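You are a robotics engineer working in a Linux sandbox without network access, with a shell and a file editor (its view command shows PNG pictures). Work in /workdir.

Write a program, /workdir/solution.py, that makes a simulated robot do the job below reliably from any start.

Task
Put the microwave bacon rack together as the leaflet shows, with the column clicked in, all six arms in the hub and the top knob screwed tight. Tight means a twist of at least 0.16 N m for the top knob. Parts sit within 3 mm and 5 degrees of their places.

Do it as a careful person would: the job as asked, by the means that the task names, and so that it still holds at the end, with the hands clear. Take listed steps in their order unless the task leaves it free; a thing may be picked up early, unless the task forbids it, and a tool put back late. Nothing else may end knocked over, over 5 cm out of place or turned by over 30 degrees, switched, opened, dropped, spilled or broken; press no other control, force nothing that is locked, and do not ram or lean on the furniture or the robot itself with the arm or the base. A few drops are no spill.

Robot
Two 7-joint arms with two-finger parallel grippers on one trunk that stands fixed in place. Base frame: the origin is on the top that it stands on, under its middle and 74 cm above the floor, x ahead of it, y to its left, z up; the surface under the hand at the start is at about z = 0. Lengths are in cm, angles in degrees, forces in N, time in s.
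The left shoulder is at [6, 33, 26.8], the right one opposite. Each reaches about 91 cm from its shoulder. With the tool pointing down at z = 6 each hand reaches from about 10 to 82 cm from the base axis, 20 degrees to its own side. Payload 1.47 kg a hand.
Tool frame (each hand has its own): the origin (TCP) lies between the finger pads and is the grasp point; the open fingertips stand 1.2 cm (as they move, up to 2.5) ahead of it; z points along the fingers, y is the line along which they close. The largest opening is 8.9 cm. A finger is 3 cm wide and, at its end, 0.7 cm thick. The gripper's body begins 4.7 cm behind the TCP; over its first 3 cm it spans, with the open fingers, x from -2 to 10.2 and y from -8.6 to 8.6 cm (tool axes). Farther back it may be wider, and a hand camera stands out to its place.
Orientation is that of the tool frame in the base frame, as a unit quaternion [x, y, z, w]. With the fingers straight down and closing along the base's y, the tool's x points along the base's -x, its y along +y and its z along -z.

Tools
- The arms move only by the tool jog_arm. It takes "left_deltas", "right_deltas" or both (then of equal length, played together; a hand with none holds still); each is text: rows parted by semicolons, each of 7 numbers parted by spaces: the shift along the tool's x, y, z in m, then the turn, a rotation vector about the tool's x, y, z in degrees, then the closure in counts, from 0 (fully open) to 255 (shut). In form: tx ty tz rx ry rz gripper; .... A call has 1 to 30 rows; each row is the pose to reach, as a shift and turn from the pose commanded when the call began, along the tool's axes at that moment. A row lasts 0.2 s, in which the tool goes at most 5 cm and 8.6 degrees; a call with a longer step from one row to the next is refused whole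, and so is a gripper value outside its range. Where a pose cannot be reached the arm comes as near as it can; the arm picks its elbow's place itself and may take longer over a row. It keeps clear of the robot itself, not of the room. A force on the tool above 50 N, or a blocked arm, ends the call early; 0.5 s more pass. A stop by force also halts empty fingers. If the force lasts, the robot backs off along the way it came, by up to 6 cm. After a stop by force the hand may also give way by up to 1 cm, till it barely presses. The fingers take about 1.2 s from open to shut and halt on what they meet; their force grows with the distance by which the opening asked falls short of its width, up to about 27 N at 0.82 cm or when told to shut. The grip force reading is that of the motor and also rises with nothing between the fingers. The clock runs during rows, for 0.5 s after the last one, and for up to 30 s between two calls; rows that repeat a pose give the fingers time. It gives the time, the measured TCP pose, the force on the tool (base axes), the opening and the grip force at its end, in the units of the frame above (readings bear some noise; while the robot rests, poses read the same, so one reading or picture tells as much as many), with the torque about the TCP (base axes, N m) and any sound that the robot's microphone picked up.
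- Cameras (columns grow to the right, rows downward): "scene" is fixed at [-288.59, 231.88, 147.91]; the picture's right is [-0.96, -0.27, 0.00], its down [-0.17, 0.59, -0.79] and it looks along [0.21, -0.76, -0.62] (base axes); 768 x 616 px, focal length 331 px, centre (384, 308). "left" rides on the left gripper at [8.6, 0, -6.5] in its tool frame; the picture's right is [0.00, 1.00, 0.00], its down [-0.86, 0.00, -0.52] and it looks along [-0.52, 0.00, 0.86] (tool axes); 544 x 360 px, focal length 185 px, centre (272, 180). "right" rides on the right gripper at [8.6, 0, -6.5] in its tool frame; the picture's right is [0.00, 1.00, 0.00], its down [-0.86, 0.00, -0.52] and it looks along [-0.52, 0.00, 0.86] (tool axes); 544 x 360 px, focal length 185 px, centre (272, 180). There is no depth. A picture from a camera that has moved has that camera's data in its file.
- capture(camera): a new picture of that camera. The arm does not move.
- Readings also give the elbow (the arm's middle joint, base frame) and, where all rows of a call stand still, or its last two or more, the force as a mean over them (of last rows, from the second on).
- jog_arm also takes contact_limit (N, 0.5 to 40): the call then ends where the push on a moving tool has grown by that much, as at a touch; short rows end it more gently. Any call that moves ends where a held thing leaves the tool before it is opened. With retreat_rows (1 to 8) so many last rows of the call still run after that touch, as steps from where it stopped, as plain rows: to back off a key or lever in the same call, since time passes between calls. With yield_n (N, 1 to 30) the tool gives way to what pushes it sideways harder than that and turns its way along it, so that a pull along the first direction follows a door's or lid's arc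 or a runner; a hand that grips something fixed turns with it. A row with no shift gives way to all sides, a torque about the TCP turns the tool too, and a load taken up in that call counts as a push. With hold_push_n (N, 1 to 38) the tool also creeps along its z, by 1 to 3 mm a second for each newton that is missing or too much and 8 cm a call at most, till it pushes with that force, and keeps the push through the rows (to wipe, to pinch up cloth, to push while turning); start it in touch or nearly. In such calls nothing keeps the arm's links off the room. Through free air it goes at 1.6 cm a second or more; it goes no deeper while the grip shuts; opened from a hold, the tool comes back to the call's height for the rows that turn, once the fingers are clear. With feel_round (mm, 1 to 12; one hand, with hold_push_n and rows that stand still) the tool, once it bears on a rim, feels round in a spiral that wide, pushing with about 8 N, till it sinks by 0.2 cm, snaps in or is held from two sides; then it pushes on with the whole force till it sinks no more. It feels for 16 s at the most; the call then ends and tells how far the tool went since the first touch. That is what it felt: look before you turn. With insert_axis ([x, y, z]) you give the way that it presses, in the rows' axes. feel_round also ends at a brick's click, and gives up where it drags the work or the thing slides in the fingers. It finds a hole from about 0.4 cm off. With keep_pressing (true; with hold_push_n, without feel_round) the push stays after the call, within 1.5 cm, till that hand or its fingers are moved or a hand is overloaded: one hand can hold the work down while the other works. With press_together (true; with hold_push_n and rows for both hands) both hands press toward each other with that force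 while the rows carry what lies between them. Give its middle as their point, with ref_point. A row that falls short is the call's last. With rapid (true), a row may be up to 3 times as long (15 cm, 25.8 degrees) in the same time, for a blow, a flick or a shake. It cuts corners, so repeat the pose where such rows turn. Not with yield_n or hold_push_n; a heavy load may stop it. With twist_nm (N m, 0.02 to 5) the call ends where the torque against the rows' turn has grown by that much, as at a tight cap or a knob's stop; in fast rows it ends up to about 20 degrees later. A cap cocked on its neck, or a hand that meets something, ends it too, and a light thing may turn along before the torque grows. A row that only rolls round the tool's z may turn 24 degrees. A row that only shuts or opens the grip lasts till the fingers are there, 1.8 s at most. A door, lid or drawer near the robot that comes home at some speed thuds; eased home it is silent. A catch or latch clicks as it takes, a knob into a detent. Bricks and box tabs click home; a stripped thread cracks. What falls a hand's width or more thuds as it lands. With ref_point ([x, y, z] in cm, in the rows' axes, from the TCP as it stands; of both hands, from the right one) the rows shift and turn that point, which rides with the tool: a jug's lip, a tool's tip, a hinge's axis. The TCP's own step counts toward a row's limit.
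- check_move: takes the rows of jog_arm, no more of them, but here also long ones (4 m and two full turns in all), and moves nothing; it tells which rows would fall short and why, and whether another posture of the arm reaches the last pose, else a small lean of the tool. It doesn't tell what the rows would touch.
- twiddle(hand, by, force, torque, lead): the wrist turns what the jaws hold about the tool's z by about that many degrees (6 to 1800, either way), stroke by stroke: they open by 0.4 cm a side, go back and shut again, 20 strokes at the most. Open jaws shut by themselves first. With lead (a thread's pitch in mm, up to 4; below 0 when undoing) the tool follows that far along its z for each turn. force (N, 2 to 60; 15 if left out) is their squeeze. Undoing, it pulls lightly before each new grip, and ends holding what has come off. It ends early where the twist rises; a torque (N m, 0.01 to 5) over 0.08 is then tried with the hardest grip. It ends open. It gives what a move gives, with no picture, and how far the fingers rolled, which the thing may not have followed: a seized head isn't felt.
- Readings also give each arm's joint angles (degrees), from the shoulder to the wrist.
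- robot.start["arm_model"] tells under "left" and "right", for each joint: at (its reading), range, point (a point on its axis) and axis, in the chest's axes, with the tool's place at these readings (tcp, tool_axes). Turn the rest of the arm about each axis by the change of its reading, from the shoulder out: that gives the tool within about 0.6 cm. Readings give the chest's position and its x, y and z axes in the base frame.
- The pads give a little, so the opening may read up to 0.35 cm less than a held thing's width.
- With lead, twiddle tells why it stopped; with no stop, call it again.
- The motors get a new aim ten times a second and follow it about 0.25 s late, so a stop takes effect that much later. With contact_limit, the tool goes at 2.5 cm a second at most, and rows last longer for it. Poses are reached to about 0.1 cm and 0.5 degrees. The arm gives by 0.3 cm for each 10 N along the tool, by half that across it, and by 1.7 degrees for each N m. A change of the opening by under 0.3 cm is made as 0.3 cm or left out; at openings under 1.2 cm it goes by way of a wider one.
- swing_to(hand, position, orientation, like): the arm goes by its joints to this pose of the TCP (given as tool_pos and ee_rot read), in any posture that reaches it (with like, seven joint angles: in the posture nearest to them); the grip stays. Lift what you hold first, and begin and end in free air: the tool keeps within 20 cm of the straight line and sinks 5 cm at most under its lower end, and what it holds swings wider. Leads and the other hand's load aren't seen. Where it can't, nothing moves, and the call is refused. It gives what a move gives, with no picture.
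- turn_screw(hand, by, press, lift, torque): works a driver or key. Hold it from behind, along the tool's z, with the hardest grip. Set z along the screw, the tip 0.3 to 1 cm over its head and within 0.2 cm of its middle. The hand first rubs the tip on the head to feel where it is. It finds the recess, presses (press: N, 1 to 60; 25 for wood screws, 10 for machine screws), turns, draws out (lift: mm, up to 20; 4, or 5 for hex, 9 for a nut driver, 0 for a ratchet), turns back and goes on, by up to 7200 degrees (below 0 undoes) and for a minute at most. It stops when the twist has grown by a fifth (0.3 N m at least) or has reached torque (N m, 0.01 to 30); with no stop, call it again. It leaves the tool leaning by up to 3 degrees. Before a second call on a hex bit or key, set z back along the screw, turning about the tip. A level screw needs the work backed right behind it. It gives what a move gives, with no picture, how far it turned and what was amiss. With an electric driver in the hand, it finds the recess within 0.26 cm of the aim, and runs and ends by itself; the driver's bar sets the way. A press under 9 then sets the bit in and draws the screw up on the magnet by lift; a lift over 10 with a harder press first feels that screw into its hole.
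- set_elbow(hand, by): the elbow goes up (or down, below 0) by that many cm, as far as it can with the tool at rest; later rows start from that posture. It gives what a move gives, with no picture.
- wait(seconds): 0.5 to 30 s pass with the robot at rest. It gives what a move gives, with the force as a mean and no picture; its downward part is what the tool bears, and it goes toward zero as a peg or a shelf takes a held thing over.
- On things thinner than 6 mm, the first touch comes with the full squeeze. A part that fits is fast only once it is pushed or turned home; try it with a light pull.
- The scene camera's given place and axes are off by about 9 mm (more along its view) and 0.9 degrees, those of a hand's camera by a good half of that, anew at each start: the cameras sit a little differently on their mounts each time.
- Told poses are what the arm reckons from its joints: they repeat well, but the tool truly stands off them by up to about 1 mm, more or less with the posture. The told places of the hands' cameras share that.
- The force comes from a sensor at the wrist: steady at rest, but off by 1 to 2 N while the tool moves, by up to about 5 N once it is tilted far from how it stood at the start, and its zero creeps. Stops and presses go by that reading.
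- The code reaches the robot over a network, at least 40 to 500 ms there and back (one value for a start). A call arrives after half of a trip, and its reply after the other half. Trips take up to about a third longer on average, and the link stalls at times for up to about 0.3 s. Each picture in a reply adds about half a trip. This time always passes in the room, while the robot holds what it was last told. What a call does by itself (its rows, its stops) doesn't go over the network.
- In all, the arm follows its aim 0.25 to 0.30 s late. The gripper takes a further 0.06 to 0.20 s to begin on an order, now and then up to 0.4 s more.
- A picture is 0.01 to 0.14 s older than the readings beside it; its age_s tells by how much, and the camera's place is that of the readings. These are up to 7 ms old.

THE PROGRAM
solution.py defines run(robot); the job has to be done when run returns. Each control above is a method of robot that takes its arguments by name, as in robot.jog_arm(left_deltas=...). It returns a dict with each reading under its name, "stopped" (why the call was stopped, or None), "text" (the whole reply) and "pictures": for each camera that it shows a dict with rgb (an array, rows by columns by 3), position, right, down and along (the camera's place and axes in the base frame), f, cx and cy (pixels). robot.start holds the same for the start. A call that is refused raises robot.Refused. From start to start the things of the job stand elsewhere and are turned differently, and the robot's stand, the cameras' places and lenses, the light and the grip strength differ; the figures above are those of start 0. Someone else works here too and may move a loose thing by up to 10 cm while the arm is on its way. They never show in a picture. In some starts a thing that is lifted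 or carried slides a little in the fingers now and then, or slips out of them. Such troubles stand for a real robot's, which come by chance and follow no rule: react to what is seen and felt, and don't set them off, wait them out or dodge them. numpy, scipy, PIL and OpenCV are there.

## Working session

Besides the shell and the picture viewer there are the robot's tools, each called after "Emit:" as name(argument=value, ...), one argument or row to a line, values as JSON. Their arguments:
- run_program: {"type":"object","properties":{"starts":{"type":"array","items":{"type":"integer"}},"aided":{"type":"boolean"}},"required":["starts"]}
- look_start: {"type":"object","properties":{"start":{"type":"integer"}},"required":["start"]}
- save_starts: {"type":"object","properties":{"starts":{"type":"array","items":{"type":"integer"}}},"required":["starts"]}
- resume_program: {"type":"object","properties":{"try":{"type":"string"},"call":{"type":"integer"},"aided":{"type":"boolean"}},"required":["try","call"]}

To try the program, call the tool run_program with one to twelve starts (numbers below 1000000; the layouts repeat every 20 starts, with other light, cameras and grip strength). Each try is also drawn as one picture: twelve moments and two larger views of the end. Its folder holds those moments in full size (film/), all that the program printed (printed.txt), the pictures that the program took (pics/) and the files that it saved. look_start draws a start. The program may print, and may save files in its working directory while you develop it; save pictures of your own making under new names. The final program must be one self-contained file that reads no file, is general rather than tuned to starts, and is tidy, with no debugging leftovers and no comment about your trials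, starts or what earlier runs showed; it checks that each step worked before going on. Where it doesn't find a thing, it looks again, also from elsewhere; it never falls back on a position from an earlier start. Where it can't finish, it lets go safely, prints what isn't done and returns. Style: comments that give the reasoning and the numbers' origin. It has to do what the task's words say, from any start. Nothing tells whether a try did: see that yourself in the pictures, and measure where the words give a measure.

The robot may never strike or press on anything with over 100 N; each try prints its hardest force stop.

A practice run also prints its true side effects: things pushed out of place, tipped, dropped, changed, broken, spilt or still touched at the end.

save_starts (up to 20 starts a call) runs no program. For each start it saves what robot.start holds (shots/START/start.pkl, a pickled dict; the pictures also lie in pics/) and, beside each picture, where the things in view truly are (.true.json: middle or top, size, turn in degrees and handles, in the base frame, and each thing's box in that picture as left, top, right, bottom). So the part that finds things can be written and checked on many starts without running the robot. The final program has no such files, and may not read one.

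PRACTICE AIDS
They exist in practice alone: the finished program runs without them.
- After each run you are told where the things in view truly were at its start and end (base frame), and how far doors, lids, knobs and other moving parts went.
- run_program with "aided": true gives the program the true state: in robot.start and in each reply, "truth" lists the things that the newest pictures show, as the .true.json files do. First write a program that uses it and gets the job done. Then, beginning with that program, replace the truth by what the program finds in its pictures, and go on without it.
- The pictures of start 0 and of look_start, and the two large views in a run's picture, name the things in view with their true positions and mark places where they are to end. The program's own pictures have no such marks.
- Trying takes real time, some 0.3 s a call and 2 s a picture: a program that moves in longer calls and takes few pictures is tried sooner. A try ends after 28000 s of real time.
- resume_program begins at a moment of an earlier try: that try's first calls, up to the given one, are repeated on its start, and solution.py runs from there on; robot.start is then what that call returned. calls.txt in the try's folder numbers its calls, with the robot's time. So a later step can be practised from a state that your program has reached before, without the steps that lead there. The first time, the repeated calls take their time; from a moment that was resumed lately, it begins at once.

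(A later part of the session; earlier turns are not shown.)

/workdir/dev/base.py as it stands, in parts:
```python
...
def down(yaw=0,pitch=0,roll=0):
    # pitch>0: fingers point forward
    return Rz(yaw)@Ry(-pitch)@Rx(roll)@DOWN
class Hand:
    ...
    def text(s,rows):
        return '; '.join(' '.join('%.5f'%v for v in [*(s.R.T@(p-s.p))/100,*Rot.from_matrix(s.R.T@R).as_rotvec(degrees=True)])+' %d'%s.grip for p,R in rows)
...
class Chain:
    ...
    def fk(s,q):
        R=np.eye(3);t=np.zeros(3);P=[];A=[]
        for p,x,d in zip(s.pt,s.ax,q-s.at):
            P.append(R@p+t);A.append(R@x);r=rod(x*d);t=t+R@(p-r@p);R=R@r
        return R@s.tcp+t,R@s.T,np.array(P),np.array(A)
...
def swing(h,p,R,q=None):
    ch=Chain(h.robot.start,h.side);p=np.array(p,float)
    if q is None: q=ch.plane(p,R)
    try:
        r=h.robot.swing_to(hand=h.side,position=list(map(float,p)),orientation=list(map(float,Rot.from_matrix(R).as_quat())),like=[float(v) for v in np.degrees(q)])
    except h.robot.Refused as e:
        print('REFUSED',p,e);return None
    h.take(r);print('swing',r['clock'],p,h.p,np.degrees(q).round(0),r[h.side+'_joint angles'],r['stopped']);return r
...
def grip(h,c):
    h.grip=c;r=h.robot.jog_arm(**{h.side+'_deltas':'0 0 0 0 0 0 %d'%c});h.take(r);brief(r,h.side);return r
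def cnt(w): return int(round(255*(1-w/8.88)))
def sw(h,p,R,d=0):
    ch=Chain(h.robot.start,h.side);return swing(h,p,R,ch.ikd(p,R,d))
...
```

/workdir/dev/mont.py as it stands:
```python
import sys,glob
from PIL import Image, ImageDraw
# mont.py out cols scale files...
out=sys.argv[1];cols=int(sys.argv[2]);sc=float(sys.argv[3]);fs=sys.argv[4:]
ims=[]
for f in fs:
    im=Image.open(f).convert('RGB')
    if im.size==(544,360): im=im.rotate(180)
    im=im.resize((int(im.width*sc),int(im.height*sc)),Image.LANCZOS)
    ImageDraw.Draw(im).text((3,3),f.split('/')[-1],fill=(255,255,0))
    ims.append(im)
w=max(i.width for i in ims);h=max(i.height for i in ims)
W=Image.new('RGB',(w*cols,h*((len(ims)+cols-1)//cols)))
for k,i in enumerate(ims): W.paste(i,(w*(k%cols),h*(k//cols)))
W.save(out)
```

```bash
cd /workdir; grep -v "^swing" runs/010_start1/printed.txt | cut -c1-190 | head -32; grep "^swing" runs/010_start1/printed.txt | cut -c1-150| head -10; cd runs/010_start1;  python3 ../../dev/mont.py ../../dev/o.png 3 1 v_{q0,r0,s0,r3,r4,p5}.png
```

```text
[  6.098 -32.974  56.581] [ 40.414 -25.683  58.267]
[ -1.608 -32.991  55.588] [ 17.134 -32.991  85.292]
[-12.406 -28.053  49.668] [ -8.124 -29.2    84.509]
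['stopped', 'text', 'taken', 'truth', 'pictures'] [([33.2, 19.9, 15.8], -81.0, 0), ([33.2, 19.9, 10.8], -81.0, 0)]
['stopped', 'text', 'taken', 'truth', 'pictures'] [([33.2, 19.9, 15.8], -81.0, 0), ([33.2, 19.9, 10.8], -81.0, 0)]
['stopped', 'text', 'taken', 'truth', 'pictures'] [([33.2, 19.9, 15.8], -81.0, 0), ([33.2, 19.9, 10.8], -81.0, 0)]
    146.7 [33.06, 19.89, 26.51] [0.997, 0.08, 0.0, 0.001] F [0.3, -0.4, 0.1] T [0.06, 0.04, 0.0] w 2.4 0.2 []
    154.0 [36.5, -17.13, 4.88] [0.651, 0.759, 0.0, -0.001] F [0.3, 0.0, 0.0] T [0.01, 0.04, 0.01] w 2.4 0.0 []
    155.4 [36.5, -17.13, 4.88] [0.651, 0.759, 0.0, -0.001] F [0.3, -0.1, 0.2] T [0.02, 0.03, 0.01] w 1.0 28.6 []
    162.2 [33.66, 16.33, 21.5] [0.665, 0.747, -0.002, 0.002] F [0.4, 0.0, 0.2] T [0.01, 0.05, 0.01] w 1.0 27.9 []
hub [33.23  19.917 -8.104] 0.17 0.62
    164.3 [33.77, 16.47, 21.0] [0.647, 0.762, 0.0, -0.002] F [0.4, -0.2, 0.0] T [0.02, 0.05, 0.02] w 1.0 28.0 []
    168.5 [33.81, 16.43, 18.81] [0.651, 0.759, -0.002, 0.002] F [0.2, -0.2, 0.8] T [0.01, 0.05, 0.01] w 1.0 27.9 []
    169.8 [33.81, 16.43, 18.8] [0.651, 0.759, -0.002, 0.002] F [0.4, -0.4, 0.3] T [0.06, 0.05, 0.0] w 2.4 0.2 []
[([33.2, 19.9, 15.8], -81.0, 0), ([33.2, 19.9, 10.8], -81.0, 0)] [([34.0, 15.0, 16.0], -81.0, 3)]
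    176.9 [32.58, -17.82, 4.92] [0.649, 0.76, 0.0, 0.001] F [0.2, -0.2, 0.2] T [0.03, 0.03, 0.01] w 2.4 0.0 []
    178.3 [32.58, -17.82, 4.92] [0.649, 0.76, 0.0, 0.001] F [0.2, -0.2, 0.3] T [0.02, 0.02, 0.01] w 1.0 27.3 []
    190.6 [36.5, 18.66, 21.51] [0.183, 0.983, 0.002, 0.001] F [0.3, 0.0, -0.1] T [0.01, 0.05, 0.01] w 1.0 28.0 []
hub [33.183 19.922 -8.106] 0.24 0.6
    192.8 [36.38, 18.69, 21.07] [0.183, 0.983, 0.002, 0.001] F [0.3, -0.2, 0.1] T [0.03, 0.04, 0.01] w 1.0 27.5 []
    196.9 [36.56, 18.63, 18.83] [0.183, 0.983, -0.002, 0.002] F [0.5, -0.5, 0.7] T [0.04, 0.03, 0.02] w 1.0 27.9 []
    198.2 [36.43, 18.61, 18.82] [0.183, 0.983, -0.002, 0.002] F [0.2, -0.1, 0.1] T [0.02, 0.01, 0.02] w 2.4 0.1 []
[([33.2, 19.8, 15.8], -81.0, 3), ([33.2, 19.9, 10.8], -81.0, 0)] [([34.0, 15.0, 15.8], -81.0, 5), ([37.8, 18.1, 15.8], -21.0, 6)]
    210.8 [28.58, -18.46, 4.86] [0.65, 0.76, 0.002, 0.0] F [0.2, -0.1, 0.1] T [0.01, 0.01, 0.01] w 2.4 0.0 []
    212.2 [28.58, -18.46, 4.85] [0.65, 0.76, 0.002, 0.0] F [0.2, -0.2, 0.2] T [0.03, 0.02, 0.01] w 1.0 28.2 []
    223.5 [35.89, 22.09, 21.54] [-0.333, 0.943, 0.0, 0.0] F [0.5, -0.1, 0.1] T [0.0, 0.06, 0.01] w 1.0 28.0 []
hub [33.289 19.831 -8.257] 0.33 0.47
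    225.7 [36.05, 21.98, 21.01] [-0.321, 0.947, 0.0, 0.0] F [0.5, -0.1, 0.2] T [0.02, 0.06, 0.01] w 1.0 28.1 []
    229.7 [36.11, 21.94, 18.82] [-0.321, 0.947, 0.0, -0.001] F [-0.2, 0.2, 0.9] T [-0.01, 0.08, 0.0] w 1.0 27.8 []
    231.0 [36.11, 21.94, 18.82] [-0.321, 0.947, 0.0, -0.001] F [0.6, 0.0, 0.3] T [-0.01, 0.07, 0.01] w 2.4 0.1 []
[([33.2, 19.9, 15.8], -85.0, 0), ([33.2, 19.9, 10.8], -81.0, 0)] [([33.6, 15.0, 16.0], -85.0, 3), ([37.7, 17.7, 16.0], -25.0, 3), ([37.3, 22.7, 16.0], 34.0, 3)]
    242.5 [24.69, -19.06, 4.8] [0.649, 0.76, 0.001, 0.001] F [0.4, -0.1, 0.5] T [0.02, 0.03, 0.0] w 2.4 0.1 []
swing 93.8 [ 55.657 -22.441  37.676] [ 55.64 -22.4   37.71] [ 12. -10.   0. 110.   0.  60. -90.] [7.6, -10.0, 4.0, 109.9, 0.9, 60.1, -90.6] None
swing 96.2 [ 42.939 -32.988  86.247] [ 42.98 -32.99  86.22] [  0. -25.   0.  70.   0.  60. -90.] [1.3, -24.8, -0.6, 69.7, -0.7, 60.2, -89.6] None
swing 98.4 [ 16.788 -35.873  83.212] [ 16.96 -35.88  83.17] [-15. -50.   0.  70.   0.  90. -90.] [-15.5, -50.0, -0.1, 70.3, 0.5, 89.7, -90.3] None
swing 150.2 [ 36.481 -13.117  28.   ] [ 36.49 -13.16  27.99] [ 57.  15.  -0.  90.   0.  75. 156.] [56.6, 15.0, 0.0, 89.4, -0.1, 75.6, 155.4] None
swing 160.0 [33.577 16.426 28.   ] [33.56 16.51 27.98] [ 31. -31.  -0. 137.   0.  74. 128.] [28.6, -30.7, 1.9, 136.7, 1.0, 74.2, 127.1] None
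swing 173.1 [ 32.581 -13.817  28.   ] [ 32.58 -13.86  28.01] [ 60.  12.  -0.  94.   0.  74. 159.] [59.2, 11.9, 1.4, 93.7, -0.3, 74.3, 159.6] None
swing 188.2 [36.497 18.66  28.   ] [36.5  18.62 28.02] [  58.  -31.  -26.  134.  -14.   75. -163.] [58.0, -31.4, -26.6, 134.0, -13.7, 75.0, -162.7] No
swing 206.8 [ 28.581 -14.417  28.   ] [ 28.55 -14.4   27.99] [ 65.   9.  -0.  97.   0.  74. 164.] [61.7, 9.2, 3.3, 97.2, -0.8, 73.6, 164.0] None
swing 221.4 [35.906 22.122 28.   ] [35.92 22.15 27.96] [  20.  -32.   -0.  137.   -0.   74. -121.] [21.1, -31.5, -1.0, 137.3, -0.5, 74.2, -120.7] None
swing 238.7 [ 24.681 -15.017  28.   ] [ 24.65 -15.06  28.02] [-62. -12. 126.  99.  10.  74. 161.] [-56.9, -13.4, 119.6, 99.4, 12.0, 74.2, 159.1] None
```

View /workdir/dev/o.png

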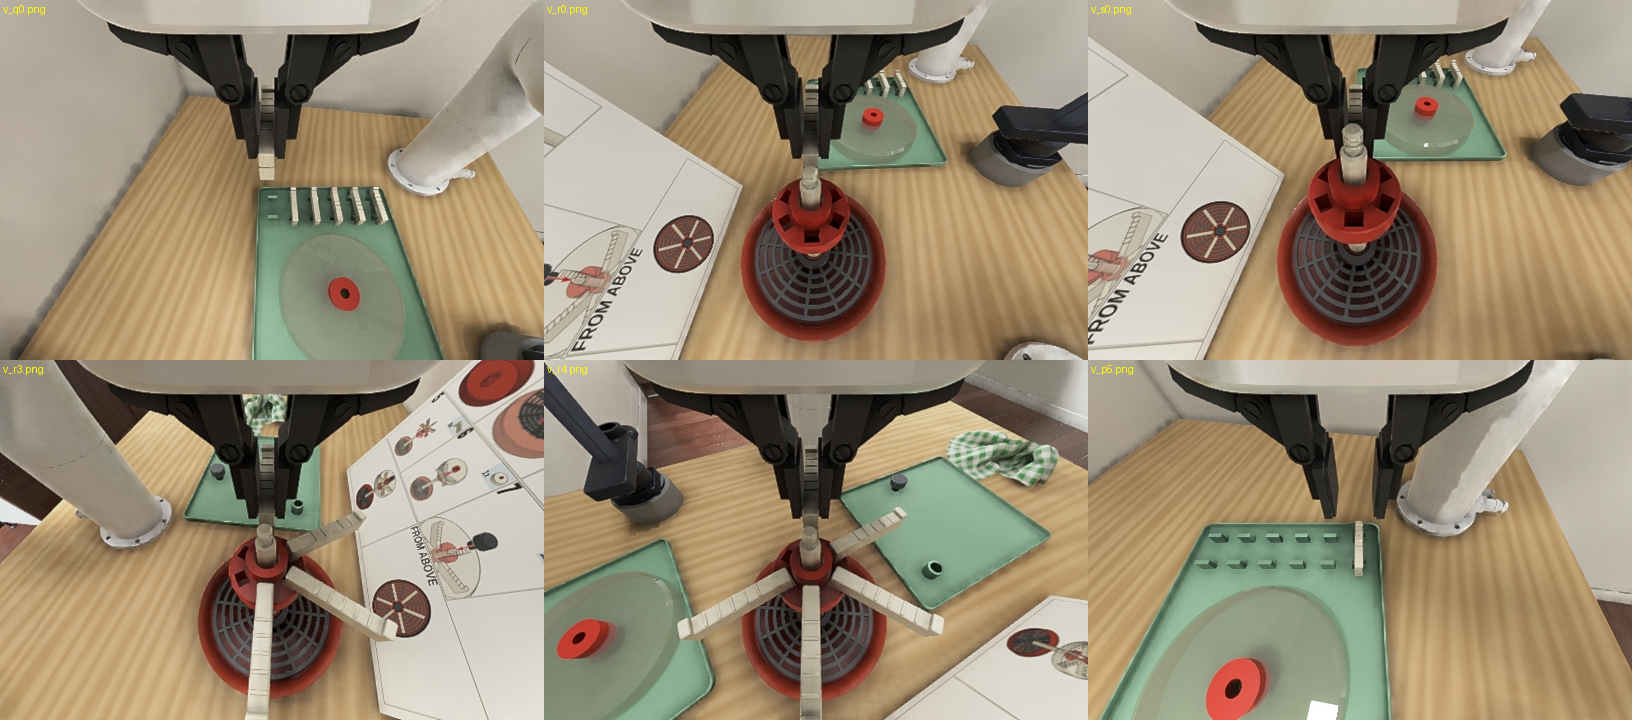

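```bash
cd /workdir; grep -n swing_to runs/010_start1/calls.txt | tail -3; cat > dev/e9.py <<'E'
def swq(h,q):
    ch=Chain(h.robot.start,h.side);q=np.radians(q);p,R,P,A=ch.fk(q);print(P[3],P[4]);return swing(h,p,R,q)
def run(robot):
    L=Hand(robot,'left');R=Hand(robot,'right');L.grip=cnt(2.4)
    def chk():
      for p,y in [([16.78,-20.3],279),([17.15,-26.1],276),([13.5,-13.7],275),([16.75,-16.9],264),([42.8,-25.9],280)]:
        r=robot.check_move(left_deltas=L.text([(np.r_[p,9],down(y)),(np.r_[p,4.8],down(y))]));print(p,r['text'][:330])
    chk()
    swq(R,[-60,-20,0,60,0,90,-90]) if 0 else None
    swq(R,[-15,-25,0,40,0,90,-90]);chk()
E
cat dev/base.py dev/vis.py dev/e9.py > solution.py
```

```text
168:168 281.1 s swing_to
179:179 295.8 s swing_to
188:188 305.2 s swing_to
```

Emit:
resume_program(
  try="010_start1",
  call=179,
)

```text
start 1: the program ran to its end; ended at 292 s after 11 calls; force stops 0; side effects: none; picture: runs/011_start1/film.png
truly, at the start (base frame, cm): drip dish middle [33.2, 19.9, 1.5], turned -81.0 degrees; round grate middle [31.1, 53.7, 1.7], turned -90.0 degrees; rack hub middle [25.5, 39.7, 2.2], turned -90.0 degrees; rack arm middle [36.7, -18.5, 2.1], turned -81.0 degrees; rack arm middle [32.8, -19.2, 2.1], turned -81.0 degrees; rack arm middle [28.8, -19.8, 2.1], turned -81.0 degrees; splatter shield middle [24.5, -6.0, 2.5], turned -81.0 degrees; rack column middle [36.0, 39.0, 10.4], turned -90.0 degrees; bacon rack leaflet middle [56.4, 31.5, 13.3], turned -90.0 degrees; second bacon rack tray middle [25.3, -10.6, 1.0], turned -81.0 degrees
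truly, at the end (base frame, cm): drip dish middle [33.2, 19.9, 1.5], turned -81.0 degrees; round grate middle [33.3, 19.8, 2.0], turned -90.0 degrees; rack hub middle [33.2, 19.8, 15.8], turned -81.0 degrees; rack arm middle [34.0, 15.0, 15.9], turned -81.0 degrees; rack arm middle [37.8, 18.1, 15.8], turned -21.0 degrees; rack arm middle [37.2, 22.9, 16.5], turned 39.0 degrees; rack arm middle [32.2, 25.2, 2.0], turned -152.0 degrees; rack arm middle [27.6, 20.9, 3.7], turned -22.0 degrees; rack arm middle [17.0, -21.7, 2.1], turned -81.0 degrees; splatter shield middle [24.5, -6.0, 2.5], turned -81.0 degrees; rack column middle [33.2, 19.9, 10.8], turned -81.0 degrees; top knob middle [18.3, 46.5, 1.8], turned -90.0 degrees; second bacon rack tray middle [25.3, -10.6, 1.0], turned -81.0 degrees
[16.78, -20.3] left hand would fall short: row 1, 2 (row 1: the arm would meet the other arm; short by 7.1 cm and 0.0 degrees; another posture of the arm reaches the last pose)
[17.15, -26.1] left hand would fall short: row 1, 2 (row 1: the arm would meet the other arm; short by 16.3 cm and 2.0 degrees; no clear posture reaches the last pose from here; it does with the tool turned by [-2.0, 15.0, 0.0] degrees about the base axes)
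[13.5, -13.7] every row is in reach
[16.75, -16.9] every row is in reach
[42.8, -25.9] every row is in reach
[ -1.349 -31.016  55.588] [ -0.016 -31.372  90.683]
swing 291.9 [ 24.911 -38.048  91.638] [ 24.8  -38.04  91.64] [-15. -25.   0.  40.   0.  90. -90.] [-14.6, -25.4, 0.0, 40.6, -0.3, 89.7, -89.9] None
[16.78, -20.3] every row is in reach
[17.15, -26.1] left hand would fall short: row 1, 2 (row 1: the arm would meet the other arm; short by 16.3 cm and 2.0 degrees; no clear posture reaches the last pose from here; it does with the tool turned by [-2.0, 15.0, 0.0] degrees about the base axes)
[13.5, -13.7] every row is in reach
[16.75, -16.9] every row is in reach
[42.8, -25.9] every row is in reach
```

```bash
cd /workdir; cat > dev/e9.py <<'E'
def swq(h,q):
    ch=Chain(h.robot.start,h.side);q=np.radians(q);p,R,P,A=ch.fk(q);return swing(h,p,R,q)
def run(robot):
    L=Hand(robot,'left');R=Hand(robot,'right');grip(L,cnt(2.4))
    swq(R,[12,-10,0,110,0,60,-90]);swq(R,[0,-20,0,45,0,60,-90])
    sw(L,[24,-10,26],down(270),5)
    import re
    def chk():
      for p,y in [([17.15,-26.1],276),([16,-28],276),([13.5,-22],275),([17.6,-21.7],280),([12,-14],280)]:
        o=[]
        for pitch in (0,10,20):
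            r=robot.check_move(left_deltas=L.text([(np.r_[p,12],down(y,pitch)),(np.r_[p,4.8],down(y,pitch))]))['text']
            m=re.search(r'short by ([\d.]+)',r);o.append((m.group(1)+('p' if 'another posture' in r else '')+('' if 'other arm' in r else '?')) if m else 'ok')
        print(p,o)
    for q1 in [0,-30,-60,-90,30,60,90]:
        swq(R,[q1,-20,0,40,0,60,-90]);chk()
E
cat dev/base.py dev/vis.py dev/e9.py > solution.py
```

```text
(no output)
```

Emit:
run_program(
  starts=[15],
)

```text
start 15: the program ran to its end; ended at 52 s after 116 calls; force stops 0; side effects: none; picture: runs/012_start15/film.png
truly, at the start (base frame, cm): drip dish middle [29.0, 9.5, 1.5], turned -84.0 degrees; round grate middle [36.1, 43.7, 1.7], turned -90.0 degrees; rack hub middle [30.5, 29.7, 2.2], turned -90.0 degrees; rack arm middle [43.0, -27.3, 2.1], turned -80.0 degrees; rack arm middle [39.0, -28.0, 2.1], turned -80.0 degrees; rack arm middle [35.1, -28.7, 2.1], turned -80.0 degrees; rack arm middle [31.1, -29.4, 2.1], turned -80.0 degrees; rack arm middle [27.2, -30.0, 2.1], turned -80.0 degrees; rack arm middle [23.3, -30.7, 2.1], turned -80.0 degrees; splatter shield middle [30.6, -14.9, 2.5], turned -80.0 degrees; rack column middle [41.0, 29.0, 10.4], turned -90.0 degrees; top knob middle [23.3, 36.5, 1.8], turned -90.0 degrees; bacon rack leaflet middle [61.4, 12.9, 13.3], turned -89.0 degrees; second bacon rack tray middle [31.4, -19.5, 1.0], turned -80.0 degrees; first bacon rack tray middle [32.5, 38.5, 1.3], turned -90.0 degrees
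truly, at the end (base frame, cm): drip dish middle [29.0, 9.5, 1.5], turned -84.0 degrees; round grate middle [36.1, 43.7, 1.7], turned -90.0 degrees; rack hub middle [30.5, 29.7, 2.2], turned -90.0 degrees; rack arm middle [43.0, -27.3, 2.1], turned -80.0 degrees; rack arm middle [39.0, -28.0, 2.1], turned -80.0 degrees; rack arm middle [35.1, -28.7, 2.1], turned -80.0 degrees; rack arm middle [31.1, -29.4, 2.1], turned -80.0 degrees; rack arm middle [27.2, -30.0, 2.1], turned -80.0 degrees; rack arm middle [23.3, -30.7, 2.1], turned -80.0 degrees; splatter shield middle [30.6, -14.9, 2.5], turned -80.0 degrees; rack column middle [41.0, 29.0, 10.4], turned -90.0 degrees; top knob middle [23.3, 36.5, 1.8], turned -90.0 degrees; second bacon rack tray middle [31.4, -19.5, 1.0], turned -80.0 degrees
, -10.1, -0.4, 110.1, -0.4, 59.9, -89.7] None
swing 6.2 [ 32.288 -33.009 100.176] [ 32.23 -33.02 100.15] [  0. -20.   0.  45.   0.  60. -90.] [2.3, -20.1, -0.5, 45.0, -2.0, 60.1, -89.4] None
swing 13.3 [ 24. -10.  26.] [24.   -9.96 25.98] [150. -11. -79. 113. -11.  69. 166.] [145.4, -7.3, -75.1, 113.5, -7.5, 68.7, 163.0] None
swing 14.4 [ 28.33  -33.01  102.743] [ 28.52 -33.03 102.72] [  0. -20.   0.  40.   0.  60. -90.] [2.4, -19.2, -0.4, 38.7, -2.2, 60.8, -89.4] None
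[17.15, -26.1] ['0.9?', 'ok', 'ok']
[16, -28] ['2.4', '1.4', '6.8?']
[13.5, -22] ['3.1', '1.9p', 'ok']
[17.6, -21.7] ['ok', 'ok', 'ok']
[12, -14] ['ok', 'ok', 'ok']
swing 19.8 [ 25.338 -44.173 102.743] [ 25.32 -44.22 102.71] [-30. -20.   0.  40.   0.  60. -90.] [-27.7, -20.1, -0.3, 40.1, -2.3, 60.0, -89.4] None
[17.15, -26.1] ['7.1', '6.3', '4.9p']
[16, -28] ['9.8', '9.2', '8.3']
[13.5, -22] ['6.6', '5.4', '4.5p']
[17.6, -21.7] ['2.9', '1.1p', 'ok']
[12, -14] ['ok', 'ok', 'ok']
swing 25.1 [ 17.165 -52.344 102.743] [ 17.16 -52.31 102.73] [-60. -20.   0.  40.   0.  60. -90.] [-60.2, -20.1, 0.1, 40.1, -0.1, 60.0, -90.1] None
[17.15, -26.1] ['7.8', '6.7', '5.5p']
[16, -28] ['10.4', '9.7', '8.8']
[13.5, -22] ['7.6', '5.4p', 'ok']
[17.6, -21.7] ['2.9', '1.1p', 'ok']
[12, -14] ['ok', 'ok', 'ok']
swing 30.5 [  6.001 -55.334 102.743] [  5.96 -55.36 102.73] [-90. -20.   0.  40.   0.  60. -90.] [-86.6, -20.0, -0.5, 40.0, -3.2, 60.0, -89.3] None
[17.15, -26.1] ['7.3', '4.6', 'ok']
[16, -28] ['9.8', '7.7', '4.5']
[13.5, -22] ['5.8', 'ok', 'ok']
[17.6, -21.7] ['2.7', 'ok', 'ok']
[12, -14] ['ok', 'ok', 'ok']
swing 37.5 [ 25.34  -21.846 102.743] [ 25.34 -21.85 102.72] [ 30. -20.   0.  40.   0.  60. -90.] [28.1, -19.8, 0.1, 39.6, 2.0, 60.3, -90.8] None
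[17.15, -26.1] ['ok', 'ok', 'ok']
[16, -28] ['1.7', '0.9', '6.8?']
[13.5, -22] ['ok', 'ok', 'ok']
[17.6, -21.7] ['ok', 'ok', 'ok']
[12, -14] ['ok', 'ok', 'ok']
swing 43.0 [ 17.169 -13.673 102.743] [ 17.17 -13.66 102.67] [ 60. -20.   0.  40.   0.  60. -90.] [58.7, -19.9, 0.2, 39.8, 0.9, 60.2, -90.2] None
[17.15, -26.1] ['ok', 'ok', 'ok']
[16, -28] ['2.0', '1.1', '6.8?']
[13.5, -22] ['ok', 'ok', 'ok']
[17.6, -21.7] ['ok', 'ok', 'ok']
[12, -14] ['ok', 'ok', 'ok']
swing 48.5 [  6.005 -10.681 102.743] [  6.   -10.71 102.74] [ 90. -20.   0.  40.   0.  60. -90.] [87.4, -19.9, 0.4, 39.8, 2.3, 60.2, -90.6] None
[17.15, -26.1] ['ok', 'ok', 'ok']
[16, -28] ['1.8', '0.9', '6.8?']
[13.5, -22] ['ok', 'ok', 'ok']
[17.6, -21.7] ['ok', 'ok', 'ok']
[12, -14] ['ok', 'ok', 'ok']
```

```bash
cd /workdir; ls; ls dev runs; cat dev/base.py
```

```text
dev
pics
runs
shots
solution.py
start0
dev:
ba.py
base.py
e1.py
e2.py
e3.py
e4.py
e5.py
e6.py
e7.py
e8.py
e9.py
geo.py
kin.py
lay.py
m0.png
m1.png
m2.png
m3.png
mont.py
o.png
o2.png
st1.py
top.py
vis.py

runs:
002_start0
003_start1
004_start1
005_start1
006_start1
007_start1
008_start1
009_start1
010_start1
011_start1
012_start15
import math, pickle, time
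import numpy as np
import cv2
from scipy.spatial.transform import Rotation as Rot

def Rz(a): return Rot.from_euler('z',a,degrees=True).as_matrix()
def Ry(a): return Rot.from_euler('y',a,degrees=True).as_matrix()
def Rx(a): return Rot.from_euler('x',a,degrees=True).as_matrix()
DOWN=np.diag([-1.,1.,-1.])
def down(yaw=0,pitch=0,roll=0):
    # pitch>0: fingers point forward
    return Rz(yaw)@Ry(-pitch)@Rx(roll)@DOWN
class Hand:
    def __init__(s,robot,side):
        s.robot=robot; s.side=side; s.grip=0; s.take(robot.start)
    def take(s,r):
        s.r=r
        s.p=np.array(r[s.side+'_tool_pos'],float); s.R=Rot.from_quat(r[s.side+'_ee_rot']).as_matrix()
        s.f=np.array(r[s.side+'_contact_force']); s.t=np.array(r[s.side+'_ft_torque']); s.w=r[s.side+'_width']
    def rows(s,way,step=4.5,turn=8):
        out=[];p0=s.p;R0=s.R
        for p,R in way:
            p=np.array(p,float)
            rv=Rot.from_matrix(R0.T@R).as_rotvec()
            n=max(1,math.ceil(np.linalg.norm(p-p0)/step),math.ceil(np.degrees(np.linalg.norm(rv))/turn))
            for i in range(1,n+1):
                out.append((p0+(p-p0)*i/n,R0@Rot.from_rotvec(rv*i/n).as_matrix()))
            p0,R0=p,R
        return out
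    def text(s,rows):
        return '; '.join(' '.join('%.5f'%v for v in [*(s.R.T@(p-s.p))/100,*Rot.from_matrix(s.R.T@R).as_rotvec(degrees=True)])+' %d'%s.grip for p,R in rows)
    def go(s,*way,step=4.5,turn=8,hold=1,**kw):
        rows=s.rows(way,step,turn); rows+=rows[-1:]*hold
        while rows:
            r=s.robot.jog_arm(**{s.side+'_deltas':s.text(rows[:30])},**kw); rows=rows[30:]
            s.take(r)
            if r['stopped']: break
        return r
    def to(s,p,R=None,**kw): return s.go((p,s.R if R is None else R),**kw)
def campose(robot,side):
    st=robot.start; c=st['pictures'][side]
    p=np.array(st[side+'_tool_pos']);R=Rot.from_quat(st[side+'_ee_rot']).as_matrix()
    return R.T@(np.array(c['position'])-p), R.T@np.array([c['right'],c['down'],c['along']]).T
LOG=[]
def keep(name,h,r=None):
    r=r or h.r
    if h.side not in r.get('pictures',{}): r=h.robot.capture(camera=h.side)
    c=dict(r['pictures'][h.side]); c.update(name=name,p=h.p.copy(),R=h.R.copy(),side=h.side,truth=r.get('truth'))
    c['rgb']=np.array(c['rgb'])
    pickle.dump(c,open(name+'.pkl','wb'))
    cv2.imwrite('v_'+name+'.png',c['rgb'][:,:,::-1])
    return c
def rod(v):
    return cv2.Rodrigues(np.asarray(v,float))[0]
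def logR(R):
    return Rot.from_matrix(R).as_rotvec()
class Chain:
    def __init__(s,start,side):
        m=start['arm_model'][side]
        s.side=side
        C=np.array(start['chest axes']).T;c=np.array(start['chest position'])
        s.at=np.radians(m['at']);s.lim=np.radians(m['range'])
        s.pt=np.array(m['point'])@C.T+c;s.ax=np.array(m['axis'])@C.T;s.ax/=np.linalg.norm(s.ax,axis=1)[:,None]
        s.tcp=C@m['tcp']+c;s.T=C@np.array(m['tool_axes']).T
    def fk(s,q):
        R=np.eye(3);t=np.zeros(3);P=[];A=[]
        for p,x,d in zip(s.pt,s.ax,q-s.at):
            P.append(R@p+t);A.append(R@x);r=rod(x*d);t=t+R@(p-r@p);R=R@r
        return R@s.tcp+t,R@s.T,np.array(P),np.array(A)
    def ik(s,p,R,q,q3):
        q=np.array(q,float);q[2]=q3;free=[0,1,3,4,5,6]
        for i in range(60):
            p1,R1,P,A=s.fk(q)
            e=np.r_[(p-p1)/30,logR(R@R1.T)]
            if np.abs(e).max()<1e-4: return q
            J=np.c_[np.cross(A,p1-P)/30,A].T[:,free]
            d=np.linalg.solve(J.T@J+1e-4*np.eye(6),J.T@e)
            q[free]+=d*min(1,.4/np.abs(d).max())
    def plane(s,p,R):
        sg=1 if s.side=='right' else -1
        th=np.arctan2(*(p-s.pt[0])[1::-1]);psi=np.arctan2(-R[1,0],-R[0,0])
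        q=np.array([sg*th,0,0,2.2,0,1,(sg*(th-psi))%(2*np.pi)-np.pi])
        return s.ik(p,R,q,0)
def swing(h,p,R,q=None):
    ch=Chain(h.robot.start,h.side);p=np.array(p,float)
    if q is None: q=ch.plane(p,R)
    try:
        r=h.robot.swing_to(hand=h.side,position=list(map(float,p)),orientation=list(map(float,Rot.from_matrix(R).as_quat())),like=[float(v) for v in np.degrees(q)])
    except h.robot.Refused as e:
        print('REFUSED',p,e);return None
    h.take(r);print('swing',r['clock'],p,h.p,np.degrees(q).round(0),r[h.side+'_joint angles'],r['stopped']);return r
def ikd(s,p,R,d,q=None):
    sg=1 if s.side=='right' else -1
    p=np.array(p,float)
    v=p-24.7*R[:,2]-s.pt[0];th=np.arctan2(v[1],v[0]);n=np.array([-np.sin(th),np.cos(th),0])
    if q is None:
        psi=np.arctan2(R[1,1],R[0,1])-np.pi/2
        q=np.array([sg*th,-.2,0,2.2,0,1,(sg*(th-psi))%(2*np.pi)-np.pi])
    q=q.copy()
    for i in range(80):
        p1,R1,P,A=s.fk(q)
        e=np.r_[(p-p1)/30,logR(R@R1.T),(d-(P[3]-P[0])@n)/30]
        if np.abs(e).max()<1e-4:
            q[6]=(q[6]+np.pi)%(2*np.pi)-np.pi
            return q
        J=np.c_[np.cross(A,p1-P)/30,A,np.cross(A,P[3]-P)@n/30*(np.arange(7)<3)].T
        dq=np.linalg.solve(J.T@J+1e-4*np.eye(7),J.T@e)
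        q+=dq*min(1,.3/np.abs(dq).max())
Chain.ikd=ikd
def brief(r,side='left'):
    t=r['text'].split('\n')
    ex=[l for l in t if not l.startswith(("stopped in", "left",'right','chest','clock'))]
    print('   ',r['clock'],r[side+'_tool_pos'],r[side+'_ee_rot'],'F',r[side+'_contact_force'],'T',r[side+'_ft_torque'],'w',r[side+'_width'],r[side+'_gripper_force'],ex)
def grip(h,c):
    h.grip=c;r=h.robot.jog_arm(**{h.side+'_deltas':'0 0 0 0 0 0 %d'%c});h.take(r);brief(r,h.side);return r
def cnt(w): return int(round(255*(1-w/8.88)))
def sw(h,p,R,d=0):
    ch=Chain(h.robot.start,h.side);return swing(h,p,R,ch.ikd(p,R,d))
def raw(h,text,**k):
    r=h.robot.jog_arm(**{h.side+'_deltas':text},**k);h.take(r);brief(r,h.side);return r
def still(h,n,**k): return raw(h,'; '.join(['0 0 0 0 0 0 %d'%h.grip]*n),**k)
def fine(h,p,R=None,**k):
    R=h.R if R is None else R
    h.to(p,R,**k);r=h.to(p,R);brief(r,h.side)
def snap(h,name): h.take(h.robot.capture(camera=h.side)) if 0 else None; return keep(name,h,{'pictures':{}})
```

```bash
cd /workdir; cat dev/vis.py; cat dev/e8.py; cat dev/mont.py
```

```text
import pickle,numpy as np,cv2
from scipy.spatial.transform import Rotation as Rot
np.set_printoptions(precision=3,suppress=True,linewidth=150)
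CAL1=np.array([-0.364,0.068,-0.645,-0.678,0.082,-0.079])
def load(f,c=CAL1):
    v=pickle.load(open(f,'rb'));C=np.array([v['right'],v['down'],v['along']]).T;u,s,w=np.linalg.svd(C);C=u@w
    v['o']=np.array(v['position'])+C@c[:3];v['C']=C@Rot.from_rotvec(c[3:6],degrees=True).as_matrix();return v
def proj(v,P):
    X=(np.asarray(P)-v['o'])@v['C'];return X[...,:2]/X[...,2:]*v['f']+[v['cx']-.5,v['cy']-.5]
def rect(v,c,e1,e2,half,s,gain=1,grid=1.0):
    # e1 right, e2 up
    hx,hy=half if np.ndim(half) else (half,half)
    a,b=np.meshgrid((np.arange(int(2*hx*s))+.5)/s-hx,hy-(np.arange(int(2*hy*s))+.5)/s)
    uv=proj(v,np.array(c)+a[...,None]*np.array(e1)+b[...,None]*np.array(e2)).astype('f4')
    im=cv2.remap(v['rgb'],uv[...,0],uv[...,1],cv2.INTER_CUBIC);im=np.clip(im*float(gain),0,255).astype('u1').copy()
    if grid:
      for i in range(-int(hx/grid),int(hx/grid)+1):
        for j in range(-int(hy/grid),int(hy/grid)+1):
            cv2.drawMarker(im,(int((hx+i*grid)*s),int((hy-j*grid)*s)),(0,0,255) if i or j else (0,255,255),cv2.MARKER_CROSS,5)
    return im
def top(v,c,half,s,**k): return rect(v,c,[0,-1,0],[1,0,0],half,s,**k)
def save(ims,cols,f='dev/o.png'):
    h=max(i.shape[0] for i in ims);w=max(i.shape[1] for i in ims);W=np.zeros((h*((len(ims)+cols-1)//cols),w*cols,3),'u1')
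    for k,i in enumerate(ims): W[h*(k//cols):h*(k//cols)+i.shape[0],w*(k%cols):w*(k%cols)+i.shape[1]]=i
    cv2.imwrite(f,W[:,:,::-1])
from scipy.optimize import least_squares
def Rz(a): return Rot.from_euler('z',a,degrees=True).as_matrix()
def prep(v,s=.6):
    v['im']=cv2.GaussianBlur(v['rgb'].astype('f4'),(0,0),s);return v
def seek(v,P,T,reach):
    u=proj(v,P);t=proj(v,P+.01*T)-u;t/=np.linalg.norm(t,axis=1)[:,None];n=np.c_[t[:,1],-t[:,0]]
    s=np.arange(-reach-1,reach+1.01,.5)
    pr=0
    for k in(-.7,0,.7):
        q=(u[:,None]+n[:,None]*s[None,:,None]+t[:,None]*k).astype('f4');pr=pr+cv2.remap(v['im'],q[...,0],q[...,1],cv2.INTER_CUBIC)/3
    g=np.linalg.norm(pr[:,2:]-pr[:,:-2],axis=2);s=s[1:-1]
    pk=(g[:,1:-1]>=g[:,2:])&(g[:,1:-1]>g[:,:-2]);sc=pk*g[:,1:-1]*np.exp(-.5*(s[1:-1]/reach)**2);j=sc.argmax(1)+1;i=np.arange(len(u))
    a,b,c=g[i,j-1],g[i,j],g[i,j+1];d=s[j]+.25*(a-c)/np.minimum(a-2*b+c,-1e-6)
    ok=(sc.max(1)>0)&(u>3).all(1)&(u<[540,356]).all(1)
    return u+n*(d*ok)[:,None],n,ok*np.clip((b-3)/12,0,1)
def circ(r,z,n=60,c=(0,0)):
    a=np.arange(n)*2*np.pi/n;return np.c_[c[0]+r*np.cos(a),c[1]+r*np.sin(a),0*a+z],np.c_[-np.sin(a),np.cos(a),0*a]
def poly(pts,z,n=5,trim=.2):
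    P=[];T=[]
    for a,b in zip(pts,np.roll(pts,-1,0)):
        for s in np.linspace(trim,1-trim,n): P.append([*(a+(b-a)*s),z]);T.append([*((b-a)/np.linalg.norm(b-a)),0])
    return np.array(P),np.array(T)
def cat(l): return np.vstack([a for a,b in l]),np.vstack([b for a,b in l])
def mfit(views,model,x,reaches=(3,2,1.5,1.2,1.2),draw=None):
    # model(x,v)->P,T
    x=np.array(x,float)
    for R in reaches:
        M=[seek(v,*model(x,v),R) for v in views]
        def res(y): return np.concatenate([((proj(v,model(y,v)[0])-m[0])*m[1]).sum(1)*m[2] for v,m in zip(views,M)])
        x=least_squares(res,x,loss='cauchy',f_scale=max(.25,R/5),x_scale=.1).x
    r=res(x);w=np.concatenate([m[2] for m in M]);return x,np.median(np.abs(r[w>.5])).round(2),((np.abs(r)<.5)&(w>.3)).mean().round(2)
def over(v,P,half=60,s=5):
    u=proj(v,P);c=np.round((u.max(0)+u.min(0))/2).astype(int);half=int(np.ptp(u,axis=0).max()/2+8);s=400/(2*half)
    M=np.array([[s,0,200-s*c[0]],[0,s,200-s*c[1]]]);im=cv2.warpAffine(v['rgb'],M,(400,400),flags=cv2.INTER_CUBIC)
    for p in u@M[:,:2].T+M[:,2]: cv2.circle(im,(int(p[0]*8),int(p[1]*8)),8,(0,255,255),-1,cv2.LINE_AA,3)
    return im[::-1,::-1]
def view(h,name):
    snap(h,name);return prep(load(name+'.pkl'))
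def pockets(x,v):
    return cat([poly((np.array([[-1,-1],[1,-1],[1,1],[-1,1]])*[.42,.52]+[2.0,0])@Rz(x[2]*10+60*k)[:2,:2].T+x[:2],x[3] if len(x)>3 else 16.0,4) for k in range(6)]+[circ(1.4,17.5,30,x[:2]),circ(.83,17.5,20,x[:2])])
def swq(h,q):
    ch=Chain(h.robot.start,h.side);q=np.radians(q);p,R,P,A=ch.fk(q);print(P[3],P[4]);return swing(h,p,R,q)
def best(h,p,R):
    ch=Chain(h.robot.start,h.side)
    for d in [0,4,-4,8,-8,12,-12,16,-16]:
        q=ch.ikd(p,R,d)
        if q is not None and (np.minimum(q-ch.lim[:,0],ch.lim[:,1]-q)>.15).all(): return swing(h,np.array(p,float),R,q)
def hubtruth(r): return [(t['centre'],t['yaw'],t['tilt']) for t in r['truth'] if t['name'] in('rack hub','rack column')]
def run(robot):
    L=Hand(robot,'left');R=Hand(robot,'right');L.grip=cnt(4.5)
    swq(R,[12,-10,0,110,0,60,-90]);swq(R,[0,-25,0,70,0,60,-90]);swq(R,[-15,-50,0,70,0,90,-90])
    for i in range(3):
        robot.wait(seconds=15);r=robot.capture(camera='left');print(list(r),hubtruth(r))
    hub=np.array([33.15,19.9,-8.3])
    e=np.array([np.cos(np.radians(-81)),np.sin(np.radians(-81)),0])
    grip(L,cnt(2.4))
    for k,c in enumerate([[36.7,-18.5],[32.8,-19.2],[28.8,-19.8],[24.9,-20.4],[20.9,-21.1],[17,-21.7]]):
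        g=np.r_[c,4.85]-1.4*e
        best(L,[g[0],g[1]+4,28],down(279));L.to([g[0],g[1],9]);snap(L,'p%d'%k)
        fine(L,g);grip(L,255);L.to([g[0],g[1],9]);L.to([g[0],g[1]+4,28]);snap(L,'q%d'%k)
        def at(z):
            a=hub[2]*10+60*k;return np.r_[hub[:2],z]+Rz(a)@[3.5,0,0],down(a)
        best(L,*at(28));fine(L,*at(21.5));v=view(L,'r%d'%k);hub,m,n=mfit([v],pockets,hub);print('hub',hub,m,n)
        fine(L,*at(21));r=L.to(*at(18.2),contact_limit=3,step=.15,hold=0);brief(r)
        snap(L,'s%d'%k);grip(L,cnt(2.4));L.to(*at(28));r=robot.capture(camera='left');print(hubtruth(r),[(t['centre'],t['yaw'],t['tilt']) for t in r['truth'] if t['name']=='rack arm' and t['centre'][2]>5])
import sys,glob
from PIL import Image, ImageDraw
# mont.py out cols scale files...
out=sys.argv[1];cols=int(sys.argv[2]);sc=float(sys.argv[3]);fs=sys.argv[4:]
ims=[]
for f in fs:
    im=Image.open(f).convert('RGB')
    if im.size==(544,360): im=im.rotate(180)
    im=im.resize((int(im.width*sc),int(im.height*sc)),Image.LANCZOS)
    ImageDraw.Draw(im).text((3,3),f.split('/')[-1],fill=(255,255,0))
    ims.append(im)
w=max(i.width for i in ims);h=max(i.height for i in ims)
W=Image.new('RGB',(w*cols,h*((len(ims)+cols-1)//cols)))
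for k,i in enumerate(ims): W.paste(i,(w*(k%cols),h*(k//cols)))
W.save(out)
```

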